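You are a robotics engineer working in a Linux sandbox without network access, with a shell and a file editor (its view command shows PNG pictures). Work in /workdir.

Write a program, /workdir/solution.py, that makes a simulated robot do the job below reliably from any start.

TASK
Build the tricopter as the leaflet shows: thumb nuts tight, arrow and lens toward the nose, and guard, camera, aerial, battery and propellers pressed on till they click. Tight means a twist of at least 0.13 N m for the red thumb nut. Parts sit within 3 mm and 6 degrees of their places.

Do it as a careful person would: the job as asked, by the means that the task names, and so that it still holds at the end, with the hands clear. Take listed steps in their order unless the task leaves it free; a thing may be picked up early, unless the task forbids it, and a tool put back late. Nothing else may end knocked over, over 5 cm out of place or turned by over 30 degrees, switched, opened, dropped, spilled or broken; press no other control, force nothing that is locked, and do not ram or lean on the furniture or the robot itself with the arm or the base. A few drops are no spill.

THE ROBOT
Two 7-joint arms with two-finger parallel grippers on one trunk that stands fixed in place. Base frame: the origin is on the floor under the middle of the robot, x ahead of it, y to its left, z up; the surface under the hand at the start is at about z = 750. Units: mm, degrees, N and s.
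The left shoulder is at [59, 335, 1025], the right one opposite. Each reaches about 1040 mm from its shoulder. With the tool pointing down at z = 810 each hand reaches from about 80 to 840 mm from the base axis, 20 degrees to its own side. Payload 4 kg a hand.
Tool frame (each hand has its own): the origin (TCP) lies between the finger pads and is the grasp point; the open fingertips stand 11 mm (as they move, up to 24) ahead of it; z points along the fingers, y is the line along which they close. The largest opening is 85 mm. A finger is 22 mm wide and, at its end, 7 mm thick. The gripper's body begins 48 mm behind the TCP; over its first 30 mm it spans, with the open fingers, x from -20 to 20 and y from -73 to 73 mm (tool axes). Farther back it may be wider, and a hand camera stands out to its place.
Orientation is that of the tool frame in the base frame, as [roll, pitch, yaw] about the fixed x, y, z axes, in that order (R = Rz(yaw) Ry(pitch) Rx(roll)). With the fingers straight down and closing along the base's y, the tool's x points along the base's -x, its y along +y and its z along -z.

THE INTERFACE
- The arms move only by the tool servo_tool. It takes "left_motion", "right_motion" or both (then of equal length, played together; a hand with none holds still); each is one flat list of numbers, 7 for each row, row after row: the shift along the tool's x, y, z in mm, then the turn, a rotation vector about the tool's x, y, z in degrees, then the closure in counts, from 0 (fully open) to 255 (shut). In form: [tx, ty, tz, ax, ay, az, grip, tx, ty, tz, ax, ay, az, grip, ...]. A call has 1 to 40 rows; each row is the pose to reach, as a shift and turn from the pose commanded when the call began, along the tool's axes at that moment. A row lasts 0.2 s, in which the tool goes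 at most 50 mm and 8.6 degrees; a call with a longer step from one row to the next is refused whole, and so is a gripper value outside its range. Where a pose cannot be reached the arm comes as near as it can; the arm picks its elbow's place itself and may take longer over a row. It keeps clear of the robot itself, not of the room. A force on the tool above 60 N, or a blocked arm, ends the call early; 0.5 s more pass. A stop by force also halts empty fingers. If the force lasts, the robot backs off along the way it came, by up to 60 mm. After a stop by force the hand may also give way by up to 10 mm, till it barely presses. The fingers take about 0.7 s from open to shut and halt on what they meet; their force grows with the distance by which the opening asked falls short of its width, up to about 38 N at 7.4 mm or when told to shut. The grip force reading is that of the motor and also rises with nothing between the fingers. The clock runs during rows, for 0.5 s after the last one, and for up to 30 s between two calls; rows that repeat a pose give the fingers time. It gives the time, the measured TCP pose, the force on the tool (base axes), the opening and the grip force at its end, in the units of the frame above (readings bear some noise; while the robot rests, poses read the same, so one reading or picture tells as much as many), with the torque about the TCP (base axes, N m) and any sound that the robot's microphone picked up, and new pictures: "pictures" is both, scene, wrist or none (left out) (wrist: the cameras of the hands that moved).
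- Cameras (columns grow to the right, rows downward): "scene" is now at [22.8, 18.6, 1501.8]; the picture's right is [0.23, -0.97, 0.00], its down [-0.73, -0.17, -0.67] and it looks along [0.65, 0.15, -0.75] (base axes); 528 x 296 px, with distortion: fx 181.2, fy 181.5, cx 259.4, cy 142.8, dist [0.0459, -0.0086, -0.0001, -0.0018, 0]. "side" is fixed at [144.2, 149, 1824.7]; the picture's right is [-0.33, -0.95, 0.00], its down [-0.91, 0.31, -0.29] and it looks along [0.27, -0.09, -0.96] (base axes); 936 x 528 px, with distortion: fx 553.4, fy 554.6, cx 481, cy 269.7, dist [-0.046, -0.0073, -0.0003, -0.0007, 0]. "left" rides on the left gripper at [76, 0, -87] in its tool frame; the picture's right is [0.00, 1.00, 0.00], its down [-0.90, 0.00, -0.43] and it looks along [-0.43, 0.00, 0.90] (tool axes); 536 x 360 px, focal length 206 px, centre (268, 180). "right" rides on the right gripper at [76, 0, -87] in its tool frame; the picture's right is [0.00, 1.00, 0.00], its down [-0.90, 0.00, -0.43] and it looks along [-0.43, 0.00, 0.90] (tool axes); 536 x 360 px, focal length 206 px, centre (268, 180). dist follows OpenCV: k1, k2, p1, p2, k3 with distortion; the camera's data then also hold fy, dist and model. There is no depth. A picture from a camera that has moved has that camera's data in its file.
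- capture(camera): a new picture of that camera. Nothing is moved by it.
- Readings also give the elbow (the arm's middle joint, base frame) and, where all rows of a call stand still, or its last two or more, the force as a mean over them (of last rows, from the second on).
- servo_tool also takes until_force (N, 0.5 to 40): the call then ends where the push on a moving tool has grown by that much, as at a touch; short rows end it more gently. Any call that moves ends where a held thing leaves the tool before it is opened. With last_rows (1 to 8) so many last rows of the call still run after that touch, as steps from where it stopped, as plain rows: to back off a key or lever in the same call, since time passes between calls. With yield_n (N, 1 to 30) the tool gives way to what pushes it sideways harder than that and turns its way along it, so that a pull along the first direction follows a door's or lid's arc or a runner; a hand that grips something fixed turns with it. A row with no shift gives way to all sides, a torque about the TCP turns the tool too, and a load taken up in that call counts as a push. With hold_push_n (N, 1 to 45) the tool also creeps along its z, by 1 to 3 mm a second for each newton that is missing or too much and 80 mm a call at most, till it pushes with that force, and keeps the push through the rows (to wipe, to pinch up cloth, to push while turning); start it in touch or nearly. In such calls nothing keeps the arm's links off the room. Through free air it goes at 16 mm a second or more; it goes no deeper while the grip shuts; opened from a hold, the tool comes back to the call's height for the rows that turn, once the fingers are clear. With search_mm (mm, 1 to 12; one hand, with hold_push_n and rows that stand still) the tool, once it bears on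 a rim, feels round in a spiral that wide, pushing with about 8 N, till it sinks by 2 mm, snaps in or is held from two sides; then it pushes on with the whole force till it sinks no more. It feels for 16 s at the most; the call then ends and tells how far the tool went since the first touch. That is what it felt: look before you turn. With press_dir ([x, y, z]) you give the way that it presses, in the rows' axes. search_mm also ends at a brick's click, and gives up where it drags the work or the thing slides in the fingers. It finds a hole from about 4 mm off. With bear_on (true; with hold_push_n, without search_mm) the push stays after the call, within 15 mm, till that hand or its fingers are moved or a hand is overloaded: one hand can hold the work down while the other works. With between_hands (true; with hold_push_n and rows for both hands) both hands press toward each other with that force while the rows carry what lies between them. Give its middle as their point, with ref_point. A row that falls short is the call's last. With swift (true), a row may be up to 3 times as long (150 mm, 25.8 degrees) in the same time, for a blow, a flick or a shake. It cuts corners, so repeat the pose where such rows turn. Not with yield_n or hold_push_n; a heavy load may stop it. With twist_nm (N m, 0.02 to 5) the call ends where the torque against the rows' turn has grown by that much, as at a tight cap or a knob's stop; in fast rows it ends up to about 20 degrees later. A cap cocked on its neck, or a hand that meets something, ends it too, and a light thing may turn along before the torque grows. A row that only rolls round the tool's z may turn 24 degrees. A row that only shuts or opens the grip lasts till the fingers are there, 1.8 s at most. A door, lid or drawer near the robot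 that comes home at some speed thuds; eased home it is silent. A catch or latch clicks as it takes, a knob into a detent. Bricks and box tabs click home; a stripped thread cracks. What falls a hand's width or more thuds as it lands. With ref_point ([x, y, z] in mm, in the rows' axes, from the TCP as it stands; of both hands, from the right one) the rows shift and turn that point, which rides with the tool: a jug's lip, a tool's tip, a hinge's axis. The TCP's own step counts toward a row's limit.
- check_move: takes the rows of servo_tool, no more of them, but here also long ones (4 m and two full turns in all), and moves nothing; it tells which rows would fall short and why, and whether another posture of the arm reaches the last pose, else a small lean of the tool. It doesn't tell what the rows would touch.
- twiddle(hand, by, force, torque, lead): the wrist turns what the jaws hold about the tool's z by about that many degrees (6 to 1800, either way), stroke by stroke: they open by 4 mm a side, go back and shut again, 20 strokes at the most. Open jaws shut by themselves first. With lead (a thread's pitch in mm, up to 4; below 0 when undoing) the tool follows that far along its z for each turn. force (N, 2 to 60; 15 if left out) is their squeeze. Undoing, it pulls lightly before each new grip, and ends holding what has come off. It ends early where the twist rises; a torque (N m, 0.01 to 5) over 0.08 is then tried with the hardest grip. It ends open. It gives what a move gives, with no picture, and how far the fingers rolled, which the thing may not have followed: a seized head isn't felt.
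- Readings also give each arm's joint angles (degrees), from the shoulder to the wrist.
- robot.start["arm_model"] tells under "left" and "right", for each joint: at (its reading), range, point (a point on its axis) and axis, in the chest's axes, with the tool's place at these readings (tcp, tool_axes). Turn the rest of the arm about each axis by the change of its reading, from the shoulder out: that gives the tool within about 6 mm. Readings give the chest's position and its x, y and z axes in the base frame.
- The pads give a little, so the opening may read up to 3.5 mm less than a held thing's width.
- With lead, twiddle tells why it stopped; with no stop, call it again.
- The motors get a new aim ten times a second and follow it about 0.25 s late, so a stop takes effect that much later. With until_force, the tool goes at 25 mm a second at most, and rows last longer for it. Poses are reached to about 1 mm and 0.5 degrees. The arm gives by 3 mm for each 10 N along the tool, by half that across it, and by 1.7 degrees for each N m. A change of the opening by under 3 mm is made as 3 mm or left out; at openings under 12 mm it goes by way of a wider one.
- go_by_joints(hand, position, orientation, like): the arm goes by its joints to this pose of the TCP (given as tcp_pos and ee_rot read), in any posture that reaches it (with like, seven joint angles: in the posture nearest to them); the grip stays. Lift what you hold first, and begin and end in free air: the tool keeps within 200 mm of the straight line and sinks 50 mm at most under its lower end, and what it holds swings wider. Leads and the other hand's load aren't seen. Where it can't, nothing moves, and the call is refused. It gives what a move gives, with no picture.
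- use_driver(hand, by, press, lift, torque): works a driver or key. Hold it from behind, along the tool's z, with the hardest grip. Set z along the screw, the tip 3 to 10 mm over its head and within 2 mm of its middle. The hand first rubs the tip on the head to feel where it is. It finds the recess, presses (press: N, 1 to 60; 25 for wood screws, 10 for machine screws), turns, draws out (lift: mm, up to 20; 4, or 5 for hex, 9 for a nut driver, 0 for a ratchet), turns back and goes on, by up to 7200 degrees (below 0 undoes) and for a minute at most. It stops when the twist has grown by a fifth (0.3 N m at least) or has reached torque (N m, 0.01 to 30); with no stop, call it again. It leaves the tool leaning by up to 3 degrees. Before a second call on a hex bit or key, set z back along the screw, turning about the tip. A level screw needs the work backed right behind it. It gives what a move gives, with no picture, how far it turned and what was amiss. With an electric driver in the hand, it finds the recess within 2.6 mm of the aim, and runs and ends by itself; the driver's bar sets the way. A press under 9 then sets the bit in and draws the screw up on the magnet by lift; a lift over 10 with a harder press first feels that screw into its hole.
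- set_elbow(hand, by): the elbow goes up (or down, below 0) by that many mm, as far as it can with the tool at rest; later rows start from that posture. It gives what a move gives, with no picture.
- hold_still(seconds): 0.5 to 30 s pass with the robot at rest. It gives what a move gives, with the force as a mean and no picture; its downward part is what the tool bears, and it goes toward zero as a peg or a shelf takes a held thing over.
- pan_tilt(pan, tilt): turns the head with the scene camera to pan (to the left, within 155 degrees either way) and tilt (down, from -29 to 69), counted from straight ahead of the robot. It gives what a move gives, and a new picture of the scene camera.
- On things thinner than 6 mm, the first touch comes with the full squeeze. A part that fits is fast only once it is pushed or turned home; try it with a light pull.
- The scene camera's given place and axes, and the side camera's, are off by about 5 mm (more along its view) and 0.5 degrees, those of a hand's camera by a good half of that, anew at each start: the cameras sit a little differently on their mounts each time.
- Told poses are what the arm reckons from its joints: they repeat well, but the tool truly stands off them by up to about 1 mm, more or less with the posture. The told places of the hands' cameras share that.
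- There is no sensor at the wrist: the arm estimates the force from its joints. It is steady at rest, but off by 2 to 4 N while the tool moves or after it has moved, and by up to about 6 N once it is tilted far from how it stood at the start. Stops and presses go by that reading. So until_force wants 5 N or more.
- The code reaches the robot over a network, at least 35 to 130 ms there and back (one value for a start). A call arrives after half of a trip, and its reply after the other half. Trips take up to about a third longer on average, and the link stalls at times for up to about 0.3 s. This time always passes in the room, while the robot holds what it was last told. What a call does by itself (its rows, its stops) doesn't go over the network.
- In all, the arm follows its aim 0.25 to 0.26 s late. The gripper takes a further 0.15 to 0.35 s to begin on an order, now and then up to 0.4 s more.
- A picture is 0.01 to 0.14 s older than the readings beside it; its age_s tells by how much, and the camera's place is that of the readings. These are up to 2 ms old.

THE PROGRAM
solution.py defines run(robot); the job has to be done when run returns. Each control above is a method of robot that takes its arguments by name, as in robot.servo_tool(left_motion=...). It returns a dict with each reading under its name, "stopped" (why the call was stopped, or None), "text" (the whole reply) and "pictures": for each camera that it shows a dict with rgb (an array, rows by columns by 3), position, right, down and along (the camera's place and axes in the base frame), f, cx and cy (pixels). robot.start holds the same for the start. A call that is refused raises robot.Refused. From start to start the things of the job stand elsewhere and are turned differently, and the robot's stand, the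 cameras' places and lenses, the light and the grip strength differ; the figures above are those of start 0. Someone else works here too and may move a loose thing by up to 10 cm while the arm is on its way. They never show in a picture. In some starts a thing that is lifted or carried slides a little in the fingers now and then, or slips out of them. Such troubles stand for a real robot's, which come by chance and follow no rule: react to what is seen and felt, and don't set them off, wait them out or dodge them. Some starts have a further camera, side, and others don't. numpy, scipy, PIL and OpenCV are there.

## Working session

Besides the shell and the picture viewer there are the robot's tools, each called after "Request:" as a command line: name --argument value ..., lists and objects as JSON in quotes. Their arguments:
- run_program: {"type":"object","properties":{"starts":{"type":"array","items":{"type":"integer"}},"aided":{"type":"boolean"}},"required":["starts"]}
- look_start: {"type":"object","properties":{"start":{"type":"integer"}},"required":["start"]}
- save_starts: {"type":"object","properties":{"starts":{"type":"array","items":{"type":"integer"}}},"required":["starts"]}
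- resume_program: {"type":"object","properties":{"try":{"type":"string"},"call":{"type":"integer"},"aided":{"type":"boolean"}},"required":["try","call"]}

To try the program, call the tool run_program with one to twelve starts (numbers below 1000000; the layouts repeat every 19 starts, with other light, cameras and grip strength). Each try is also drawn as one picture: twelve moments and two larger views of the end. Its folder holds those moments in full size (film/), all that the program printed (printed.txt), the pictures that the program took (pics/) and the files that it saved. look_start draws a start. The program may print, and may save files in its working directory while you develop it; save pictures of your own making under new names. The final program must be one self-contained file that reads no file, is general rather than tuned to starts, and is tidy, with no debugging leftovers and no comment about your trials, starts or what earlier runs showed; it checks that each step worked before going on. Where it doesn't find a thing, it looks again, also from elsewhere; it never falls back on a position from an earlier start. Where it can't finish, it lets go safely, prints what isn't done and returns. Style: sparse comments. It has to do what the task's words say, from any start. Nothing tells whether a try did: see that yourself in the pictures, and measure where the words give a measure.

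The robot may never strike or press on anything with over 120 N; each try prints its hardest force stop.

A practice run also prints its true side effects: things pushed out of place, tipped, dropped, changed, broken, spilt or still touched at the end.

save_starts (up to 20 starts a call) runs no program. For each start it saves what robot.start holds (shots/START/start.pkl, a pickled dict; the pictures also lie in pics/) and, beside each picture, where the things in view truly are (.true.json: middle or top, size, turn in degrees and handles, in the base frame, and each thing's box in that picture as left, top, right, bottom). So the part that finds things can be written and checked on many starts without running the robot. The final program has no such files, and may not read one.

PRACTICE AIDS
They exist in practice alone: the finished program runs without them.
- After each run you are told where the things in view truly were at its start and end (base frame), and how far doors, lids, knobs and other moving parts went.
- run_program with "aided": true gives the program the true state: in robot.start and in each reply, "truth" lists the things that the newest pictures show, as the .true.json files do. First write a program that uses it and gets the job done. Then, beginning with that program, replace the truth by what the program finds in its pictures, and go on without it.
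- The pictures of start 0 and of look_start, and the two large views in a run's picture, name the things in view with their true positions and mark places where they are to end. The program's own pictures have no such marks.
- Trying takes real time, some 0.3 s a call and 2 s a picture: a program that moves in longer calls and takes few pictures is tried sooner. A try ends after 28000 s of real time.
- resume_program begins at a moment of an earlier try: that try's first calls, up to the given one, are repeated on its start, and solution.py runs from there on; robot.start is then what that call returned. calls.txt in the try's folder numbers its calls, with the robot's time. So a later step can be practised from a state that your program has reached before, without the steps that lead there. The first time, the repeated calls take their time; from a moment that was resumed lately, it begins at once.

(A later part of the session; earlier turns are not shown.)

```bash
cd /workdir && cat hooks.py exp.py dev.py lg.sh ed.py vm.py
```

```text
import pickle, glob, os, time, sys, traceback
np.set_printoptions(legacy='1.25', precision=2, suppress=True, linewidth=200)
_S = dict(t=0, n=0, calls=0, job=None, t0=time.time())
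exec(open('/workdir/devopts.py').read())
def LOG(*a):
    with open('log.txt', 'a') as f: print(f"[{_S['calls']} {_S['t']:.0f}s]", *a, file=f)
def SAY(hand):
    return ' | '.join(l[:260] for l in hand.reply['text'].split('\n') if not l.startswith(('left_', 'right_', 'chest', 'head', 't:', 'left joints', 'right joints', 'stopped')))[:700]
def SHOW(tag, view, items, others=()):
    sc = 3
    raw = cv2.resize((np.clip(view.rgb / 2, 0, 1) ** 0.7 * 255).astype(np.uint8)[:, :, ::-1], None, fx=sc, fy=sc, interpolation=cv2.INTER_CUBIC)
    for shape, T in items:
        P, px, n, inks = outline_in(view, shape, T, list(others) + [(s, U, 1) for s, U in items if s is not shape])
        if not len(P): continue
        off, m = find_edges(view, px, n, inks, 1.5)
        for p, o, mm in zip(px, off, m):
            cv2.circle(raw, tuple(np.rint(((p + 0.5) * sc - 0.5) * 16).astype(int)), 14, (0, 255, 0) if mm > 0.2 and abs(o) < 0.8 else (255, 0, 255), -1, cv2.LINE_AA, 4)
    c = view.project(apply(items[-1][1], items[-1][0].centre)); c = np.clip((c + 0.5) * sc, 0, view.size * sc)
    im = np.ascontiguousarray(cv2.getRectSubPix(raw, (600, 480), tuple(np.rint(c) - 0.5))[::-1, ::-1])
    _S['n'] += 1; name = f"v{_S['n']:03d}_{_S['calls']}_{tag}"
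    cv2.putText(im, name, (3, 16), 0, 0.6, (0, 255, 255), 1); cv2.imwrite(name + '.jpg', im)
    if OPT.get('dump'):
        pickle.dump(dict(rgb=np.float16(view.rgb), ceiling=view.ceiling, camera=view.camera, lens=view.lens, blockers=[(_name(s), T, m) for s, T, m in view.blockers],
                         items=[(_name(s), T) for s, T in items], others=[(_name(s), T, m) for s, T, m in others]), open(name + '.pkl', 'wb'))
def _name(s):
    for k in (FRAME, BLOCK, *KINDS):
        if k.shape is s: return k.name
    if s is LEAFLET: return 'leaflet'
    if len(s.solids) == 11: return float(round(2 * s.solids[0][:, 1].__abs__().min() * 2) / 2)
    return 'frame'
_SEATS = [s for st in STEPS for s in st]
def CHECKPOINT(job):
    st = dict(frame=job.frame, leaflet=job.leaflet, surveys=job.surveys, unknown=np.packbits(job.unknown), calls=_S['calls'],
              parts=[(p.kind.name, p.T, p.seat and p.seat.name, {k: v for k, v in vars(p).items() if k not in ('kind', 'T', 'seat')}) for p in job.parts],
              hands=[(h.mount, h.grip, h.shoulder, h.frame) for h in job.hands])
    key = '%.1f_%.0f_%.0f' % (_S['t'], *_S.get('key', (0, 0)))
    pickle.dump(st, open(f'state_{key}.pkl', 'wb')); LOG('CHECKPOINT', sum(bool(p.seat) for p in job.parts), 'real', round(time.time() - _S['t0']))
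    if sum(bool(p.seat) for p in job.parts) >= OPT.get('until', 99) or time.time() - _S['t0'] > OPT.get('limit', 7200) or os.path.exists('/workdir/STOP'): raise SystemExit
def RESUME(job):
    r = job.robot.start
    if r['t'] > 0:
        _S['t'] = r['t']
        fs = [f for f in glob.glob('/workdir/runs/%s/state_*.pkl' % OPT['from'])]
        f = min(fs, key=lambda f: abs(float(os.path.basename(f).split('_')[1]) - r['t']) if 'call' not in OPT else abs(pickle.load(open(f, 'rb'))['calls'] - OPT['call']))
        st = pickle.load(open(f, 'rb')); _S['calls'] = st['calls']; LOG('resumed', f, r['t'])
        job.frame, job.leaflet, job.surveys = st['frame'], st['leaflet'], st.get('surveys', 1)
        job.parts += [Part(BLOCK, T) for T in st.get('blocks', [])]
        job.unknown = np.unpackbits(st['unknown'])[:np.prod(MAP_SIZE)].reshape(MAP_SIZE) > 0
        for k, T, seat, extra in st['parts']:
            p = Part(next(x for x in (BLOCK, *KINDS) if x.name == k), T); p.seat = seat and next(s for s in _SEATS if s.name == seat); vars(p).update(extra); job.parts.append(p)
            if 'blocks' in st and p.seat: p.T[2, 3] = job.frame[2, 3] + p.seat.T[2, 3]
        for h, v in zip(job.hands, st['hands']): h.mount, h.grip, h.shoulder, h.frame = (*v, job.frame)[:4]
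    return job
class _Robot:
    def __init__(s, r):
        s.r = r; s.Refused = r.Refused; s.start = dict(r.start)
        if 'arm_model' not in s.start:
            s0 = pickle.load(open('/workdir/shots/0/start.pkl', 'rb'))
            for k in ('arm_model', 'chest position', 'chest axes'): s.start.setdefault(k, s0[k])
    def __getattr__(s, n):
        def call(**kw):
            out = getattr(s.r, n)(**kw); _S['calls'] += 1; _S['t'] = out.get('t', _S['t'])
            with open('replies.txt', 'a') as f: print('==', _S['calls'], n, {k: (len(v) // 7 if k.endswith('motion') else v) for k, v in kw.items()}, '\n' + out['text'], file=f)
            return out
        return call
_run = run
def run(robot):
    try: _run(_Robot(robot))
    except SystemExit: pass
    except Exception: LOG(traceback.format_exc()); print(traceback.format_exc()[-600:])
def EXAMINED(job, part, views, others, lying, fallen):
    tr = []
    for h in job.hands:
        tr += [t for t in h.reply.get('truth') or [] if part.kind.name.split()[-1] in t['name'] and norm(np.array(t['centre'][:2]) - part.T[:2, 3]) < 200]
    tr = list({tuple(t['centre']): t for t in tr}.values())
    c = lambda f: (round(f.score, 2), apply(f.T, part.kind.shape.centre).round(), round(lean_of(f.T)))
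    LOG('  lying', c(lying), 'fallen', c(fallen), 'truth', [(t['centre'], t.get('tilt'), t.get('yaw')) for t in tr])
    pickle.dump(dict(kind=part.kind.name, last=part.T, truth=tr, others=[(_name(s), T, m) for s, T, m in others],
                     views=[dict(rgb=np.float16(v.rgb), ceiling=v.ceiling, camera=v.camera, lens=v.lens, blockers=[(_name(s), T, m) for s, T, m in v.blockers]) for v in views]),
                open(f"ex_{_S['calls']}.pkl", 'wb'))

_D = dict(done=set(), rng=None)
_cross = Job.cross
def cross(self, hand, goal, look=False):
    part = hand.load
    if _D['rng'] is None: _D['rng'] = np.random.default_rng(int(abs(self.robot.start['left_tcp_pos'][0]) * 10 + abs(self.robot.start['right_tcp_pos'][1]) * 1000))
    key = part and (part.kind.name, sum(bool(p.seat) for p in self.parts))
    if part and part.kind is not BLOCK and key not in _D['done']:
        _D['done'].add(key)
        if _D['rng'].random() < OPT['p'] / (1 if part.kind.count == 1 else 1.6):
            points = np.r_[hand_points(round(hand.opening)), apply(hand.held, part_points(part.kind))]
            poses = route(hand, goal, points, self.relief(part), 25) + [goal] * 3
            k = int(_D['rng'].integers(3, len(poses) - 3))
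            hand.play(poses[:k][:-6]) if k > 7 else None
            rest = poses[max(0, k - 6) if k > 7 else 0:k + 4]
            gaps = [inv(hand.T) @ T for T in rest]
            n = len(rest) - 4
            wide = float(np.clip(255 * (1 - (hand.opening + 12) / 85), 0, 255))
            motion = [float(v) for i, g in enumerate(gaps) for v in (*g[:3, 3], *turn_of(g), hand.grip if i < n else wide)]
            hand.read(self.robot.servo_tool(**{hand.name + '_motion': motion}, pictures='none'))
            hand.grip = wide
            LOG('INJECTED DROP', part.kind.name, k, len(poses), 'at', part.T[:3, 3], 'in frame', apply(inv(self.frame), part.T[:3, 3]), SAY(hand))
            hand.load = None
            raise Lost(f'the {part.kind.name} was dropped on purpose', part)
    _cross(self, hand, goal, look)
Job.cross = cross
import sys,glob,json,pickle,time
from scipy.optimize import least_squares
for _f in sorted(glob.glob('/workdir/src/[a-z]_*.py')): exec(compile(open(_f).read(),_f,'exec'))
import util
from mont import mont
np.set_printoptions(precision=2,suppress=True,linewidth=160)
NOM=pose([76.29,0,-87.14],np.array([[0,-0.90267,-0.43036],[1,0,0],[0,-0.43036,0.90267]]))
def cam_of(c):
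    U,_,V=np.linalg.svd(np.stack([c['right'],c['down'],c['along']],1));return pose(c['position'],U@V)
def draw(view,items,sc=3,box=None,others=(),gamma=0.8):
    im=(np.clip(view.rgb/2,0,1)**gamma*255).astype(np.uint8)[:,:,::-1]
    im=cv2.resize(im,None,fx=sc,fy=sc,interpolation=cv2.INTER_CUBIC)
    for shape,T in items:
        P,px,n,inks=outline_in(view,shape,T,others)
        if not len(P):continue
        off,m=find_edges(view,px,n,inks,1.5)
        for p,o,mm in zip(px,off,m):
            cv2.circle(im,tuple(np.rint(((p+0.5)*sc-0.5)*16).astype(int)),14,(0,255,0) if mm>0.2 and abs(o)<0.8 else (255,0,255),-1,cv2.LINE_AA,4)
    if box is not None:
        c,h=box;c=(np.asarray(c)+0.5)*sc;im=cv2.getRectSubPix(im,(int(2*h*sc),int(2*h*sc)),tuple(np.rint(c)-0.5))
    return im
def geofit(build,params,free,groups,iters=(3,2,1.5,1.5),verbose=True):
    """groups: list of (T, [views], slack); refines the named params together with the poses."""
    params=dict(params);counts=[];orig=Shape.count
    def mk(p,rec=False):
        it=iter(counts)
        def cnt(self,l):
            if rec: counts.append(orig(self,l));return counts[-1]
            return next(it)
        Shape.count=cnt;s=build(**p);Shape.count=orig;return s
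    s=mk(params,True);Ts=[g[0] for g in groups];p0=dict(params)
    for reach in iters:
        s=mk(params);D=[(mk({**params,k:params[k]+0.02}).edges-s.edges)/0.02 for k in free]
        rows=[];o=[];m=[];n=len(free)+6*len(groups)
        for gi,(T0,views,slack) in enumerate(groups):
            T=Ts[gi]
            for v in views:
                P,px,nr,inks,idx=outline_in(v,s,T)
                if not len(P):continue
                off,me=find_edges(v,px,nr,inks,reach)
                gain=np.stack([((v.project(P+0.01*a)-px)*nr).sum(1)/0.01 for a in (X,Y,Z)],1)
                J=np.zeros((len(P),n))
                for k,d in enumerate(D):
                    J[:,k]=((d[idx,:3]@T[:3,:3].T)*gain).sum(1)+d[idx,16]*np.sign(s.edges[idx,16])*norm(gain)
                J[:,len(free)+6*gi:len(free)+6*gi+6]=np.c_[gain,np.radians(np.cross(P-T[:3,3],gain))]
                rows.append(J);o.append(off);m.append(me)
        J=np.vstack(rows);o=np.concatenate(o);m=np.concatenate(m)
        K=np.diag(1/np.r_[np.full(len(free),1.5),np.concatenate([g[2] for g in groups])]**2)
        dr=np.r_[[params[k]-p0[k] for k in free],np.concatenate([np.r_[T[:3,3]-g[0][:3,3],turn_of(T[:3,:3]@g[0][:3,:3].T)] for T,g in zip(Ts,groups)])]
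        st=np.zeros(n)
        for w in (reach,reach/2,reach/3,reach/3):
            W=m/(1+((o-J@st)/w)**2)**2;H=J.T@(J*W[:,None])+K;st=np.linalg.solve(H,J.T@(W*o)-K@dr)
        for k,name in enumerate(free):params[name]+=st[k]
        for gi in range(len(groups)):
            x=st[len(free)+6*gi:][:6];Ts[gi]=pose(Ts[gi][:3,3]+x[:3],turn(x[3:])@Ts[gi][:3,:3])
    sd=np.sqrt(np.diag(np.linalg.inv(H)))*0.5
    if verbose:print(' '.join(f'{k}={params[k]:.2f}({sd[i]:.2f})' for i,k in enumerate(free)),'inl',np.mean((m>0.2)&(abs(o-J@st)<0.7)).round(2))
    return params,Ts
LENS=np.array([206.5,267.5,179.5])
def views0(tag,hand=None):
    M=pickle.load(open('/workdir/mount0.pkl','rb'));out=[]
    for l in util.loadlog('/workdir/runs/004_start0'):
        if l['tag']==tag and hand in(None,l['hand']):
            tool=cam_of(l)@inv(NOM);out.append(View(l['rgb'],tool@M[l['hand']],LENS,[(gripper(85),tool,2.)]))
    return out
def crops(V,P,h,sc,items=(),cols=3,out='/tmp/a.png'):
    ims=[draw(v,items if isinstance(items,(list,tuple)) else items(i),sc,(v.project(np.array(P,float)),h))[::-1,::-1] for i,v in enumerate(V)]
    if out: mont(ims,out,cols,1,flip=False)
    return ims
def survey(st,calibrated=False):
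    f=glob.glob(f'/workdir/runs/00[56]_start{st}/survey.pkl')[0];out=[]
    for l in pickle.load(open(f,'rb')):
        c=cam_of(l['pic']);tool=c@inv(NOM)
        v=View(l['pic']['rgb'],c,LENS,[(gripper(85),tool,2.)]);v.hand=l['hand'];v.tool=tool;v.raw=l['pic']['rgb'];out.append(v)
    return out
def truth(st):
    out={}
    for f in glob.glob(f'/workdir/shots/{st}/pics/*.true.json'):
        d=json.load(open(f));d=d if isinstance(d,list) else d.get('things',d)
        for t in d: out[(t['name'],tuple(t['centre']))]=t
    return list(out.values())
def survey2(st):
    M,F,L=pickle.load(open('/workdir/sv.pkl','rb'))[st];V=survey(st)
    for v in V: v.camera=v.tool@M[v.hand]
    return V,F,L
TN={'motor arm':'motor arm','clamp plate':'clamp plate','thumb nut':'red thumb nut','sleeve':'damper sleeve','board':'flight board','guard':'board guard','aerial':'stub aerial','camera':'small camera','battery':'flight battery','propeller':'green propeller'}
def _shape(n):
    if isinstance(n,float):return gripper(n)
    return {'leaflet':LEAFLET,'block':BLOCK.shape,**{k.name:k.shape for k in (FRAME,BLOCK,*KINDS)}}[n]
def dump(run,n):
    f=glob.glob(f'/workdir/runs/{run}*/v{n:03d}_*.pkl')[0];d=pickle.load(open(f,'rb'))
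    v=View(np.zeros((360,536,3)),d['camera'],d['lens'],[(_shape(s),T,m) for s,T,m in d['blockers']]);v.rgb=np.float32(d['rgb'])
    return v,[(_shape(s),T) for s,T in d['items']],[(_shape(s),T,m) for s,T,m in d['others']]
def LOG(*a):pass
def SHOW(*a):pass
def load_dump(f):
    d=pickle.load(open(f,'rb'))
    v=View(np.zeros((360,536,3)),d['camera'],d['lens'],[(_shape(s),T,m) for s,T,m in d['blockers']]);v.rgb=np.float32(d['rgb']);v.ceiling=d.get('ceiling',np.maximum(v.rgb.max((0,1))*0.97,1.2));v.name=f[5:-4]
    return v,[(_shape(s),T) for s,T in d['items']],[(_shape(s),T,m) for s,T,m in d['others']]
def index(runs=('016',)):
    import os
    c='/tmp/index.pkl';I=pickle.load(open(c,'rb')) if os.path.exists(c) else {}
    fs=sorted(sum((glob.glob(f'runs/{r}*/v*.pkl') for r in runs),[]))
    for f in fs:
        if f not in I: I[f]=pickle.load(open(f,'rb'))['items'][-1][0]
    pickle.dump(I,open(c,'wb'));return {f:I[f] for f in fs}
def dumps(kind,tags,runs=('016',)):
    return [f for f,k in index(runs).items() if k==kind.name and f[:-4].split('_')[-1] in tags]
def run_survey(run,first=0):
    d=f'runs/{run}';st=min((pickle.load(open(f,'rb')) for f in glob.glob(d+'/state_*.pkl')),key=lambda s:s['calls'])
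    V=[]
    for f in sorted(glob.glob(d+'/pics/*_left.json')+glob.glob(d+'/pics/*_right.json')):
        n=int(f.split('/')[-1].split('_')[0])
        if n<=first or len(V)>=6: continue
        c=json.load(open(f));tool=cam_of(c)@inv(MOUNT);rgb=cv2.imread(f[:-4]+'png')[:,:,::-1]
        V.append(View(rgb,tool@st['hands']['right' in f][0],np.array([c['f'],c['cx']-.5,c['cy']-.5]),[(gripper(85),tool,2.)]))
    return V,st
#!/bin/sh
# lg.sh RUN call0 call1
awk -v a=$2 -v b=$3 '{n=substr($1,2)+0; if (n>=a && n<=b) print}' /workdir/runs/$1/log.txt | sed 's/stopped in row \([0-9]*\) ([a-z]* hand): the force on the tool change[d ]*/STOP\1 /; s/stopped in row [0-9]* ([a-z]* hand): it sank and bears again, or is held from two sides; the com[m]*/SANK/; s/the [a-z]* tool went since the first touch/went/' | cut -c1-${4:-190}
def sub(f, *pairs):
    p = '/workdir/src/' + f
    s = open(p).read()
    for a, b in zip(pairs[::2], pairs[1::2]):
        assert s.count(a) == 1, (f, s.count(a), a)
        s = s.replace(a, b)
    open(p, 'w').write(s)
import sys,glob
from mont import mont
import cv2
d=glob.glob(f'runs/{sys.argv[1]}*')[0];a,b=int(sys.argv[2]),int(sys.argv[3]);tags=sys.argv[4:]
f=[x for x in sorted(glob.glob(d+'/v*.jpg')) if a<=int(x.split('/v')[-1].split('_')[1])<=b and (not tags or x[:-4].split('_')[-1] in tags)]
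mont([cv2.imread(x) for x in f[:16]],'/tmp/a.png',4 if len(f)>6 else min(3,len(f)),0.75 if len(f)>6 else 1,flip=False)
```

```bash
cd /workdir && ./lg.sh 020_start8 0 140 210 | grep -v "stock\|^\[[0-9]* [0-9]*s\]    " | head -150
```

```text
[8 26s] rough [-1.53 -0.25 -1.14 -0.12 -0.05  0.02]
[8 26s] rough [ 1.62 -1.03  0.12 -0.03  0.18  0.04]
[12 50s] fine [ 1.6  -1.    0.14  0.03  0.19  0.03] frame [551.26  79.7  750.21   0.04  -0.06   0.03]
[18 76s] fine [-1.69 -0.17 -1.17 -0.09  0.11  0.04] frame [551.56  79.63 750.32   0.02  -0.1    0.03]
[18 76s] CHECKPOINT 0 real 286
[18 76s] fetch motor arm left cost 1.4 tip [66.  0.  4.] at [601.88 185.06 749.99]
[19 110s] relocate motor arm [0.81] 0.81 moved [-0.47 -0.42  0.18] -0.1 z 750.17
[22 115s]  shut: op 15.9 of 16.0 err [ 0.09  0.53 -0.54] f [ 0.4 -0.5  2.4] 35.7
[22 115s]  taken 0.81 1.0 175 [-0.12 -0.14 -0.1  -0.01 -0.16  0.17]
[23 120s]  hold 0.85 175 [ 0.06 -0.07 -0.03  0.01 -0.07  0.05] free 0.85 [ 0.45 -0.09 -1.    0.39  0.44  0.13] op 15.9
[23 120s]  frame 0.97 286 [ 0.05 -0.08  0.42 -0.02 -0.02  0.04] [0.1  0.07 0.18 0.06]
[23 120s]  off [0.27 0.29 0.67] [-0.18 -0.07 -0.19]
[25 125s]  insert left motor arm err [ 0.11 -0.25 10.97] [ 0.3 -1.1  3.1] STOP13 
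[26 143s]  search err [ 3.41  2.15 10.77] [-1.9  0.9  9.7]  went: [3.2, 2.6, -0.1]
[27 144s]  on err [ 3.71  1.75 10.97] [ 0.3 -1.8  2.3] STOP5 
[27 144s] TROUBLE Lost the left motor arm slipped
[31 162s]   lying (0.76, array([553., 144., 769.]), 0) fallen (0.69, array([553., 144., 769.]), 0) truth [([552.0, 145.0, 768.0], 0, 89.0), ([371.0, 126.0, 768.0], 0, -81.0), ([540.0, 209.0, 768.0], 0, 159.0)]
[31 162s] examine motor arm 0.76 [ -4.71  -2.1  -11.43] -2 0 
[31 162s] CHECKPOINT 0 real 460
[31 162s] fetch motor arm left cost 1.8 tip [75.  0.  2.] at [550.92  79.27 750.11]
[32 187s] relocate motor arm [0.78] 0.78 moved [0.29 0.02 0.13] 0.2 z 750.23
[35 192s]  shut: op 15.9 of 16.0 err [-0.27 -0.08  0.43] f [ 1.2 -0.4  2.7] 35.7
[35 192s]  taken 0.76 1.0 185 [-0.17  0.11 -0.12  0.02 -0.15  0.02]
[36 195s]  hold 0.87 184 [ 0.09  0.03 -0.16  0.02 -0.08  0.  ] free 0.87 [ 0.21  0.02 -0.82  0.26  0.3   0.06] op 15.9
[36 195s]  frame 0.96 281 [-0.21 -0.12  0.08  0.03 -0.13 -0.04] [0.1  0.07 0.2  0.06]
[36 195s]  off [-0.15 -0.29  0.17] [-0.17 -0.12  0.12]
[38 201s]  insert left motor arm err [-0.58 -0.51 -0.37] [-0.3  0.5  4.7]  
[38 201s]  done left motor arm err [-0.58 -0.51 -0.37] clicked False tight False
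[40 205s]  seated 0.77 1.0 231 [ 0.31 -0.83  0.5  -0.39 -0.16  0.36] [0.21 0.38 1.29]
[40 205s] CHECKPOINT 1 real 513
[40 205s] fetch motor arm left cost 1.4 tip [72.  0.  2.] at [494.11 263.01 750.39]
[41 214s] relocate motor arm [0.83] 0.83 moved [-0.11  0.    0.17] 0.1 z 750.57
[44 218s]  shut: op 15.9 of 16.0 err [-0.04 -0.04  0.25] f [ 0.8 -1.2  1.7] 35.5
[44 218s]  taken 0.7 0.97 271 [-0.31  0.21 -0.02  0.01  0.08  0.04]
[46 224s] INJECTED DROP motor arm 16 35 at [426.05 152.04 786.95] in frame [-125.34   72.64   36.2 ] 
[46 224s] TROUBLE Lost the motor arm was dropped on purpose
[50 243s]   lying (0.85, array([470., 174., 769.]), 0) fallen (0.85, array([470., 174., 769.]), 1) truth [([551.0, 145.0, 768.0], 0, 90.0), ([469.0, 174.0, 768.0], 0, 3.0), ([371.0, 126.0, 768.0], 0, -81.0), ([
[50 243s] examine motor arm 0.85 [-21.27  18.23 -36.56] 50 0 
[50 243s] CHECKPOINT 1 real 605
[50 243s] fetch motor arm left cost 1.5 tip [72.  0.  2.] at [404.78 170.27 750.38]
[51 275s] relocate motor arm [0.8] 0.8 moved [ 0.   -0.05 -0.06] 0.0 z 750.33
[54 280s]  shut: op 15.9 of 16.0 err [ 0.   -0.61 -0.05] f [ 1.7 -0.9  1.8] 35.3
[54 280s]  taken 0.76 1.0 270 [-0.38  0.35 -0.1   0.11 -0.02  0.31]
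[55 285s]  hold 0.57 270 [ 0.23  0.16  0.06  0.03 -0.16 -0.02] free 0.85 [-0.21  0.27 -3.11  0.15 -4.1  -0.13] op 15.9
[55 285s] TROUBLE Slid the motor arm slid in the fingers
[56 293s]  hold 0.84 270 [-0.01 -0.03  0.11 -0.01  0.05  0.  ] free 0.84 [-0.02 -0.04  0.21 -0.05  0.09  0.01] op 15.9
[58 298s]  set down [ 0.33 -0.05  0.78] None [-0.6 -1.2  5.6]
[60 302s] relocate motor arm [0.82] 0.82 moved [ 0.4  -0.25  0.23] -0.1 z 750.23
[60 302s] CHECKPOINT 1 real 655
[60 302s] fetch motor arm left cost 1.3 tip [72.  0.  2.] at [575.4  390.   750.23]
[61 305s] relocate motor arm [0.82] 0.82 moved [ 0.15 -0.21  0.22] 0.0 z 750.45
[64 310s]  shut: op 15.9 of 16.0 err [-0.46  0.35  0.24] f [ 1.8 -0.9  2.3] 35.6
[64 310s]  taken 0.83 1.0 271 [-0.19 -0.08 -0.1   0.    0.02  0.07]
[65 317s]  hold 0.41 272 [ 0.12  0.    0.06  0.01 -0.11 -0.01] free 0.85 [-0.52  0.06 -2.95 -0.36 -7.74 -0.04] op 15.9
[65 317s] TROUBLE Slid the motor arm slid in the fingers
[66 321s] TROUBLE Lost the motor arm slipped
[70 339s]   lying (0.47, array([474.,  82., 770.]), 0) fallen (0.78, array([473.,  82., 771.]), 13) truth [([551.0, 145.0, 768.0], 0, 90.0), ([473.0, 83.0, 770.0], 13, -95.0), ([371.0, 126.0, 768.0], 0, -81.0),
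[70 339s] examine motor arm 0.78 [ -6.94 -41.8  -42.97] -5 13 FALLEN
[70 339s] CHECKPOINT 1 real 810
[70 339s] fetch motor arm left cost 3.2 tip [72.  0.  6.] at [482.8  146.67 750.89]
[71 376s] relocate motor arm [0.8] 0.82 moved [-0.04  0.03 -0.01] -0.1 z 750.88
[74 381s]  shut: op 15.9 of 16.0 err [ 0.34 -0.29  0.76] f [ 0.5 -1.8  4.6] 36.2
[74 381s]  taken 0.86 1.0 244 [-0.06 -0.51 -0.12  0.01  0.04 -0.04]
[75 387s]  hold 0.81 245 [-0.   -0.39 -0.11  0.03  0.08  0.25] free 0.81 [ 0.16 -0.57 -0.25  0.36  0.15  0.2 ] op 15.9
[77 392s]  set down [-0.36 -0.27  0.85] STOP11 by as much as was asked; the commanded pose now lies on the row's line, as far along as the tool got [-0.5 -1.3  3.1]
[79 395s] relocate motor arm [0.78] 0.79 moved [ 0.12 -0.37  0.33] -0.1 z 750.33
[79 395s] CHECKPOINT 1 real 868
[79 395s] fetch motor arm left cost 1.2 tip [72.  0.  2.] at [440.08 319.91 750.33]
[80 399s] relocate motor arm [0.79] 0.79 moved [-0.   -0.06  0.07] 0.0 z 750.4
[83 404s]  shut: op 15.9 of 16.0 err [-0.74  0.54  0.11] f [-0.2 -1.7  2.3] 35.7
[83 404s]  taken 0.77 1.0 270 [-0.04 -0.32 -0.13 -0.01 -0.02 -0.07]
[84 411s]  hold 0.44 271 [ 0.01 -0.06 -0.13  0.    0.09 -0.01] free 0.87 [-0.42 -0.14 -6.41  0.02 -8.71  0.02] op 15.9
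[84 411s] TROUBLE Slid the motor arm slid in the fingers
[85 419s]  hold 0.84 256 [-0.06 -0.03  0.07 -0.   -0.04  0.01] free 0.84 [-0.12 -0.04  0.15 -0.01 -0.06  0.01] op 15.9
[87 424s]  set down [ 0.75 -0.2   0.46] None [-0.2 -1.9  5.5]
[89 428s] relocate motor arm [0.76] 0.76 moved [ 0.93 -0.67  0.33] 0.1 z 750.33
[89 428s] CHECKPOINT 1 real 917
[89 428s] fetch motor arm left cost 1.3 tip [72.  0.  2.] at [575.93 389.58 750.33]
[90 431s] relocate motor arm [0.84] 0.84 moved [-0.22 -0.23  0.11] 0.1 z 750.44
[93 437s]  shut: op 15.9 of 16.0 err [0.61 0.02 0.12] f [ 0.2 -1.6  2.5] 35.3
[93 437s]  taken 0.8 1.0 271 [-0.1  -0.53 -0.15 -0.05  0.07 -0.06]
[94 444s]  hold 0.83 271 [ 0.04 -0.22 -0.08  0.01  0.    0.06] free 0.83 [ 0.06 -0.29 -0.03  0.06  0.04  0.09] op 15.9
[94 444s]  frame 0.99 60 [ 0.23 -0.3  -0.5   0.04 -0.07  0.06] [0.37 0.5  0.39 0.37]
[94 444s]  off [ 1.09 -0.34 -0.35] [0.13 0.02 0.35]
[95 446s]  hold 0.83 271 [ 0.02 -0.1  -0.05  0.02 -0.01  0.04] free 0.83 [ 0.03 -0.14 -0.12  0.09 -0.03  0.05] op 15.9
[95 446s]  frame 1.0 62 [ 0.29  0.02  0.03  0.04 -0.08  0.14] [0.36 0.49 0.38 0.37]
[95 446s]  off [ 0.32  0.46 -0.18] [-0.42  0.01  0.03]
[97 452s]  insert right motor arm err [ 0.05 -0.17  0.54] [-0.7 -1.2  4.2]  
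[97 452s]  done right motor arm err [ 0.05 -0.17  0.54] clicked False tight False
[99 456s]  seated 0.8 0.99 328 [ 0.33 -0.33  0.94  0.01 -0.1   0.01] [0.2  0.26 0.51]
[99 456s] CHECKPOINT 2 real 958
[99 456s] fetch camera left cost 0.4 tip [0. 0. 9.] at [449.06  99.93 749.86]
[100 462s] relocate camera [0.87] 0.96 moved [-0.05  0.28  0.13] -0.2 z 749.98
[103 467s]  shut: op 18.9 of 18.2 err [ 0.89 -0.81  0.42] f [ 0.1 -0.7  3.3] 36.0
[103 467s]  taken 0.62 0.81 72 [-0.05  0.29 -0.01  0.05  0.05 -0.11]
[104 470s] INJECTED DROP camera 6 10 at [439.1  146.75 769.91] in frame [-112.53   67.91   19.56] 
[104 470s] TROUBLE Lost the camera was dropped on purpose
[108 489s]   lying (0.54, array([476., 156., 760.]), 0) fallen (0.93, array([473., 155., 764.]), 91) truth [([472.0, 155.0, 764.0], 90, 108.0), ([444.0, 99.0, 760.0], 0, 108.0)]
[108 489s] examine camera 0.93 [ 23.92   5.01 -10.25] -132 91 FALLEN
[108 489s] CHECKPOINT 2 real 1039
[108 489s] fetch camera left cost 5.0 tip [ 6.  0. 10.] at [463.02 151.76 759.66]
[109 523s] relocate camera [0.97] 0.98 moved [ 0.62 -0.05  0.25] 0.5 z 759.91
[112 528s]  shut: op 19.2 of 18.2 err [-0.23 -0.03  0.12] f [-1.4 -2.1 -0.6] 35.8
[112 528s]  taken 0.57 0.8 89 [ 0.91  0.2  -0.01  0.07 -0.01 -0.  ]
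[114 536s]  hold 0.91 88 [-0.    0.11 -0.05  0.03 -0.01  0.04] free 0.94 [ 0.36  0.04 -0.89  0.46 -0.36 -0.26] op 19.2
[116 541s]  set down [0.76 0.13 1.85] None [-1.1 -1.8  4.7]
[118 544s] relocate camera [0.95] 0.95 moved [ 0.09 -0.54  0.05] 2.2 z 750.05
[118 544s] CHECKPOINT 2 real 1105
[118 544s] fetch motor arm right cost 2.1 tip [75.  0.  2.] at [361.26 190.14 749.97]
[120 554s] relocate motor arm [0.51, 0.51, 0.43] 0.84 moved [-0.23  0.02 -0.06] -0.3 z 749.9
[123 562s]  shut: op 15.9 of 16.0 err [-0.26 -0.03 -0.1 ] f [ 0.9  1.1 -0.1] 35.5
[123 562s]  taken 0.82 0.48 185 [-0.21 -0.09 -0.15 -0.01 -0.22 -0.02]
[124 567s]  hold 0.62 186 [ 0.09 -0.01  0.36 -0.    0.2   0.09] free 0.84 [ 0.32 -0.36 -1.13  1.02  5.59 -0.29] op 15.9
[124 567s] TROUBLE Slid the motor arm slid in the fingers
[125 572s] TROUBLE Trouble the right hand fell short on its way (None)
[126 574s] TROUBLE Trouble the right hand fell short on its way (None)
[127 575s] TROUBLE Trouble the right hand fell short on its way (None)
[128 577s] TROUBLE Trouble the right hand fell short on its way (None)
```

```bash
cd /workdir && ls runs | tr '\n' ' '; for d in runs/01[678]_* runs/020_*; do echo "$d: $(grep TROUBLE $d/log.txt | grep -v 'on purpose' | sed 's/.*TROUBLE //' | sort | uniq -c | tr '\n' ';' | tr -s ' ' | cut -c1-400)"; done
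```

```text
002_start0 003_start0 004_start0 005_start0 005_start1 005_start2 005_start3 005_start4 005_start5 005_start6 005_start7 005_start8 005_start9 006_start10 006_start11 006_start12 006_start13 006_start14 006_start15 006_start16 006_start17 006_start18 007_start17 008_start17 009_start13 009_start17 009_start2 009_start7 010_start17 010_start2 010_start7 011_start7 012_start2 013_start2 014_start2 015_start2 016_start19 016_start20 016_start21 016_start22 016_start23 016_start24 017_start19 018_start25 018_start26 018_start27 018_start28 018_start29 018_start30 018_start31 018_start32 018_start33 018_start34 018_start35 018_start36 019_start36 020_start0 020_start10 020_start12 020_start14 020_start2 020_start4 020_start6 020_start8 runs/016_start19:  1 Slid the propeller slid in the fingers;
runs/016_start20:  1 Lost a thumb nut did not take; 5 Slid the thumb nut slid in the fingers; 1 Trouble the tail thumb nut does not go on;
runs/016_start21: 
runs/016_start22:  2 Lost the aerial is not where it was; 1 Lost the guard is not where it was; 1 Slid the sleeve slid in the fingers; 2 Slid the thumb nut slid in the fingers;
runs/016_start23:  1 Slid the battery slid in the fingers; 1 Slid the thumb nut slid in the fingers; 2 Trouble the battery does not go on;
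runs/016_start24:  1 Lost missed the sleeve; 4 Slid the thumb nut slid in the fingers; 1 Trouble the right hand fell short on its way (None);
runs/017_start19: 
runs/018_start25: 
runs/018_start26: 
runs/018_start27:  1 Lost the aerial slipped; 1 Slid the propeller slid in the fingers; 1 Trouble the right hand fell short on its way (None);
runs/018_start28: 
runs/018_start29: 
runs/018_start30:  2 Lost a thumb nut did not take; 4 Trouble the thumb nut is not where it was;
runs/018_start31:  1 Slid the guard slid in the fingers;
runs/018_start32: 
runs/018_start33: 
runs/018_start34:  1 Lost the motor arm is not where it was; 1 Slid the battery slid in the fingers;
runs/018_start35:  4 Trouble the left hand fell short on its way (None);
runs/018_start36:  4 Trouble the right hand fell short on its way (None);
runs/020_start0:  1 Lost the motor arm is not where it was; 1 Lost the motor arm slipped; 1 Lost the sleeve was left to settle; 2 Lost the thumb nut was left to settle; 1 Trouble no way to take the sleeve; 4 Trouble the guard is not where it was;
runs/020_start10:  1 Lost the motor arm is not where it was; 3 Lost the sleeve was left to settle; 7 Trouble no way to take the sleeve;
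runs/020_start12: 
runs/020_start14:  1 Lost the thumb nut was left to settle; 1 Trouble no way to move the sleeve aside; 4 Trouble no way to take the sleeve;
runs/020_start2:  4 Trouble no clamp plate in sight;
runs/020_start4:  1 Lost the sleeve was left to settle; 1 Trouble no way to take the sleeve; 4 Trouble the guard is not where it was;
runs/020_start6:  4 Trouble no way to take the guard; 2 Trouble no way to take the sleeve;
runs/020_start8:  1 Lost the left motor arm slipped; 1 Lost the motor arm slipped; 4 Slid the motor arm slid in the fingers; 4 Trouble the right hand fell short on its way (None);
```

```bash
cd /workdir && cat t11.py; for s in 0 4 6 10 14; do echo "== $s"; grep -n "no way" runs/020_start$s/log.txt | cut -c1-80 | tr '\n' ';'; echo; done; ls runs/020_start6/state* | tr '\n' ' '
```

```text
exec(open('dev.py').read())
res=pickle.load(open('found.pkl','rb'));ims=[]
class Rb:
    def __init__(s,st):s.start=pickle.load(open(f'shots/{st}/start.pkl','rb'))
def mk(st):
    V,F,L=survey2(st);j=Job(Rb(st));j.frame,j.leaflet=F,L
    j.parts=[Part(k,T) for k in KINDS for T,_ in res[st,k.name]];B=j.loose(BOARD)[0].T;j.parts.append(Part(BLOCK,flat(*B[:2,3],750,yaw_of(B))));j.examine=lambda p:True
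    j.unknown=clutter(V,j.things());return j
for st in map(int,sys.argv[1:]):
    j=mk(st);log=[];t0=time.time()
    def desc(m):
        a,b=m.start@m.grasp,m.goal@m.grasp
        return f"{m.hand.name[0]}{m.cost:.1f}"+''.join(f"/{np.degrees(np.arcsin(-x[2,0])):.0f}" for x in (a,b) if abs(a[2,0])+abs(b[2,0])>0.1)
    def fetch(p,m):
        m.hand.load=p
        for h in j.hands:h.T=h.parking
        m.hand.T=np.eye(4);return True
    def fit(h,m,seat): p=h.load;h.load=None;p.T=m.goal;p.seat=seat;p.fast=not seat.click;log.append(p.kind.name[:3]+' '+desc(m))
    def shift(p,m): p.T=m.goal;log.append('**SHIFT '+p.kind.name+' '+desc(m)+str(m.goal[:2,3].round()))
    def ph(p):
        c,h,T=j.plan_press(p);p.fast=True;log.append(f'P{h.name[0]}{c:.1f}')
    j.press_home=ph
    j.fetch,j.fit,j.shift=fetch,fit,shift;CHECKPOINT=lambda j:0
    h0=height_map(j.things())+750
    def rec(t):raise SystemError(str(t))
    j.recover=rec
    try:j.build()
    except SystemError as e:log.append('!!!!!'+str(e))
    print(st,round(time.time()-t0),', '.join(log),flush=True)
    im=np.dstack([np.clip((h0-750)*8,0,255),np.clip((height_map(j.things()))*8,0,255),j.unknown*120]).astype(np.uint8)[::-1,::-1];ims.append(cv2.resize(im,None,fx=0.4,fy=0.4))
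mont(ims,'/tmp/a.png',3,1,flip=False)
== 0
330:[472 1435s] TROUBLE Trouble no way to take the sleeve;
== 4
305:[438 1222s] TROUBLE Trouble no way to take the sleeve;
== 6
328:[465 1260s] TROUBLE Trouble no way to take the sleeve;339:[486 1377s] TROUBLE Trouble no way to take the sleeve;403:[560 1694s] TROUBLE Trouble no way to take the guard;410:[576 1770s] TROUBLE Trouble no way to take the guard;417:[591 1848s] TROUBLE Trouble no way to take the guard;424:[606 1927s] TROUBLE Trouble no way to take the guard;
== 10
297:[438 1305s] TROUBLE Trouble no way to take the sleeve;309:[459 1420s] TROUBLE Trouble no way to take the sleeve;321:[480 1531s] TROUBLE Trouble no way to take the sleeve;389:[568 1928s] TROUBLE Trouble no way to take the sleeve;401:[588 2040s] TROUBLE Trouble no way to take the sleeve;413:[608 2147s] TROUBLE Trouble no way to take the sleeve;425:[628 2253s] TROUBLE Trouble no way to take the sleeve;
== 14
56:[49 226s] TROUBLE Trouble no way to move the sleeve aside;278:[426 1151s] TROUBLE Trouble no way to take the sleeve;290:[446 1265s] TROUBLE Trouble no way to take the sleeve;302:[466 1378s] TROUBLE Trouble no way to take the sleeve;314:[486 1490s] TROUBLE Trouble no way to take the sleeve;
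runs/020_start6/state_1030.7_0_0.pkl runs/020_start6/state_1060.0_0_0.pkl runs/020_start6/state_1092.9_0_0.pkl runs/020_start6/state_1126.0_0_0.pkl runs/020_start6/state_1150.9_0_0.pkl runs/020_start6/state_1184.8_0_0.pkl runs/020_start6/state_1224.0_0_0.pkl runs/020_start6/state_1260.0_0_0.pkl runs/020_start6/state_1326.3_0_0.pkl runs/020_start6/state_1376.6_0_0.pkl runs/020_start6/state_142.3_0_0.pkl runs/020_start6/state_1441.2_0_0.pkl runs/020_start6/state_1492.6_0_0.pkl runs/020_start6/state_1522.4_0_0.pkl runs/020_start6/state_1555.4_0_0.pkl runs/020_start6/state_1612.0_0_0.pkl runs/020_start6/state_164.2_0_0.pkl runs/020_start6/state_1657.7_0_0.pkl runs/020_start6/state_1694.2_0_0.pkl runs/020_start6/state_1769.6_0_0.pkl runs/020_start6/state_1848.3_0_0.pkl runs/020_start6/state_1926.8_0_0.pkl runs/020_start6/state_205.2_0_0.pkl runs/020_start6/state_249.6_0_0.pkl runs/020_start6/state_273.7_0_0.pkl runs/020_start6/state_296.4_0_0.pkl runs/020_start6/state_322.1_0_0.pkl runs/020_start6/state_383.9_0_0.pkl runs/020_start6/state_440.6_0_0.pkl runs/020_start6/state_607.8_0_0.pkl runs/020_start6/state_637.5_0_0.pkl runs/020_start6/state_811.7_0_0.pkl runs/020_start6/state_82.1_0_0.pkl runs/020_start6/state_846.7_0_0.pkl 
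```

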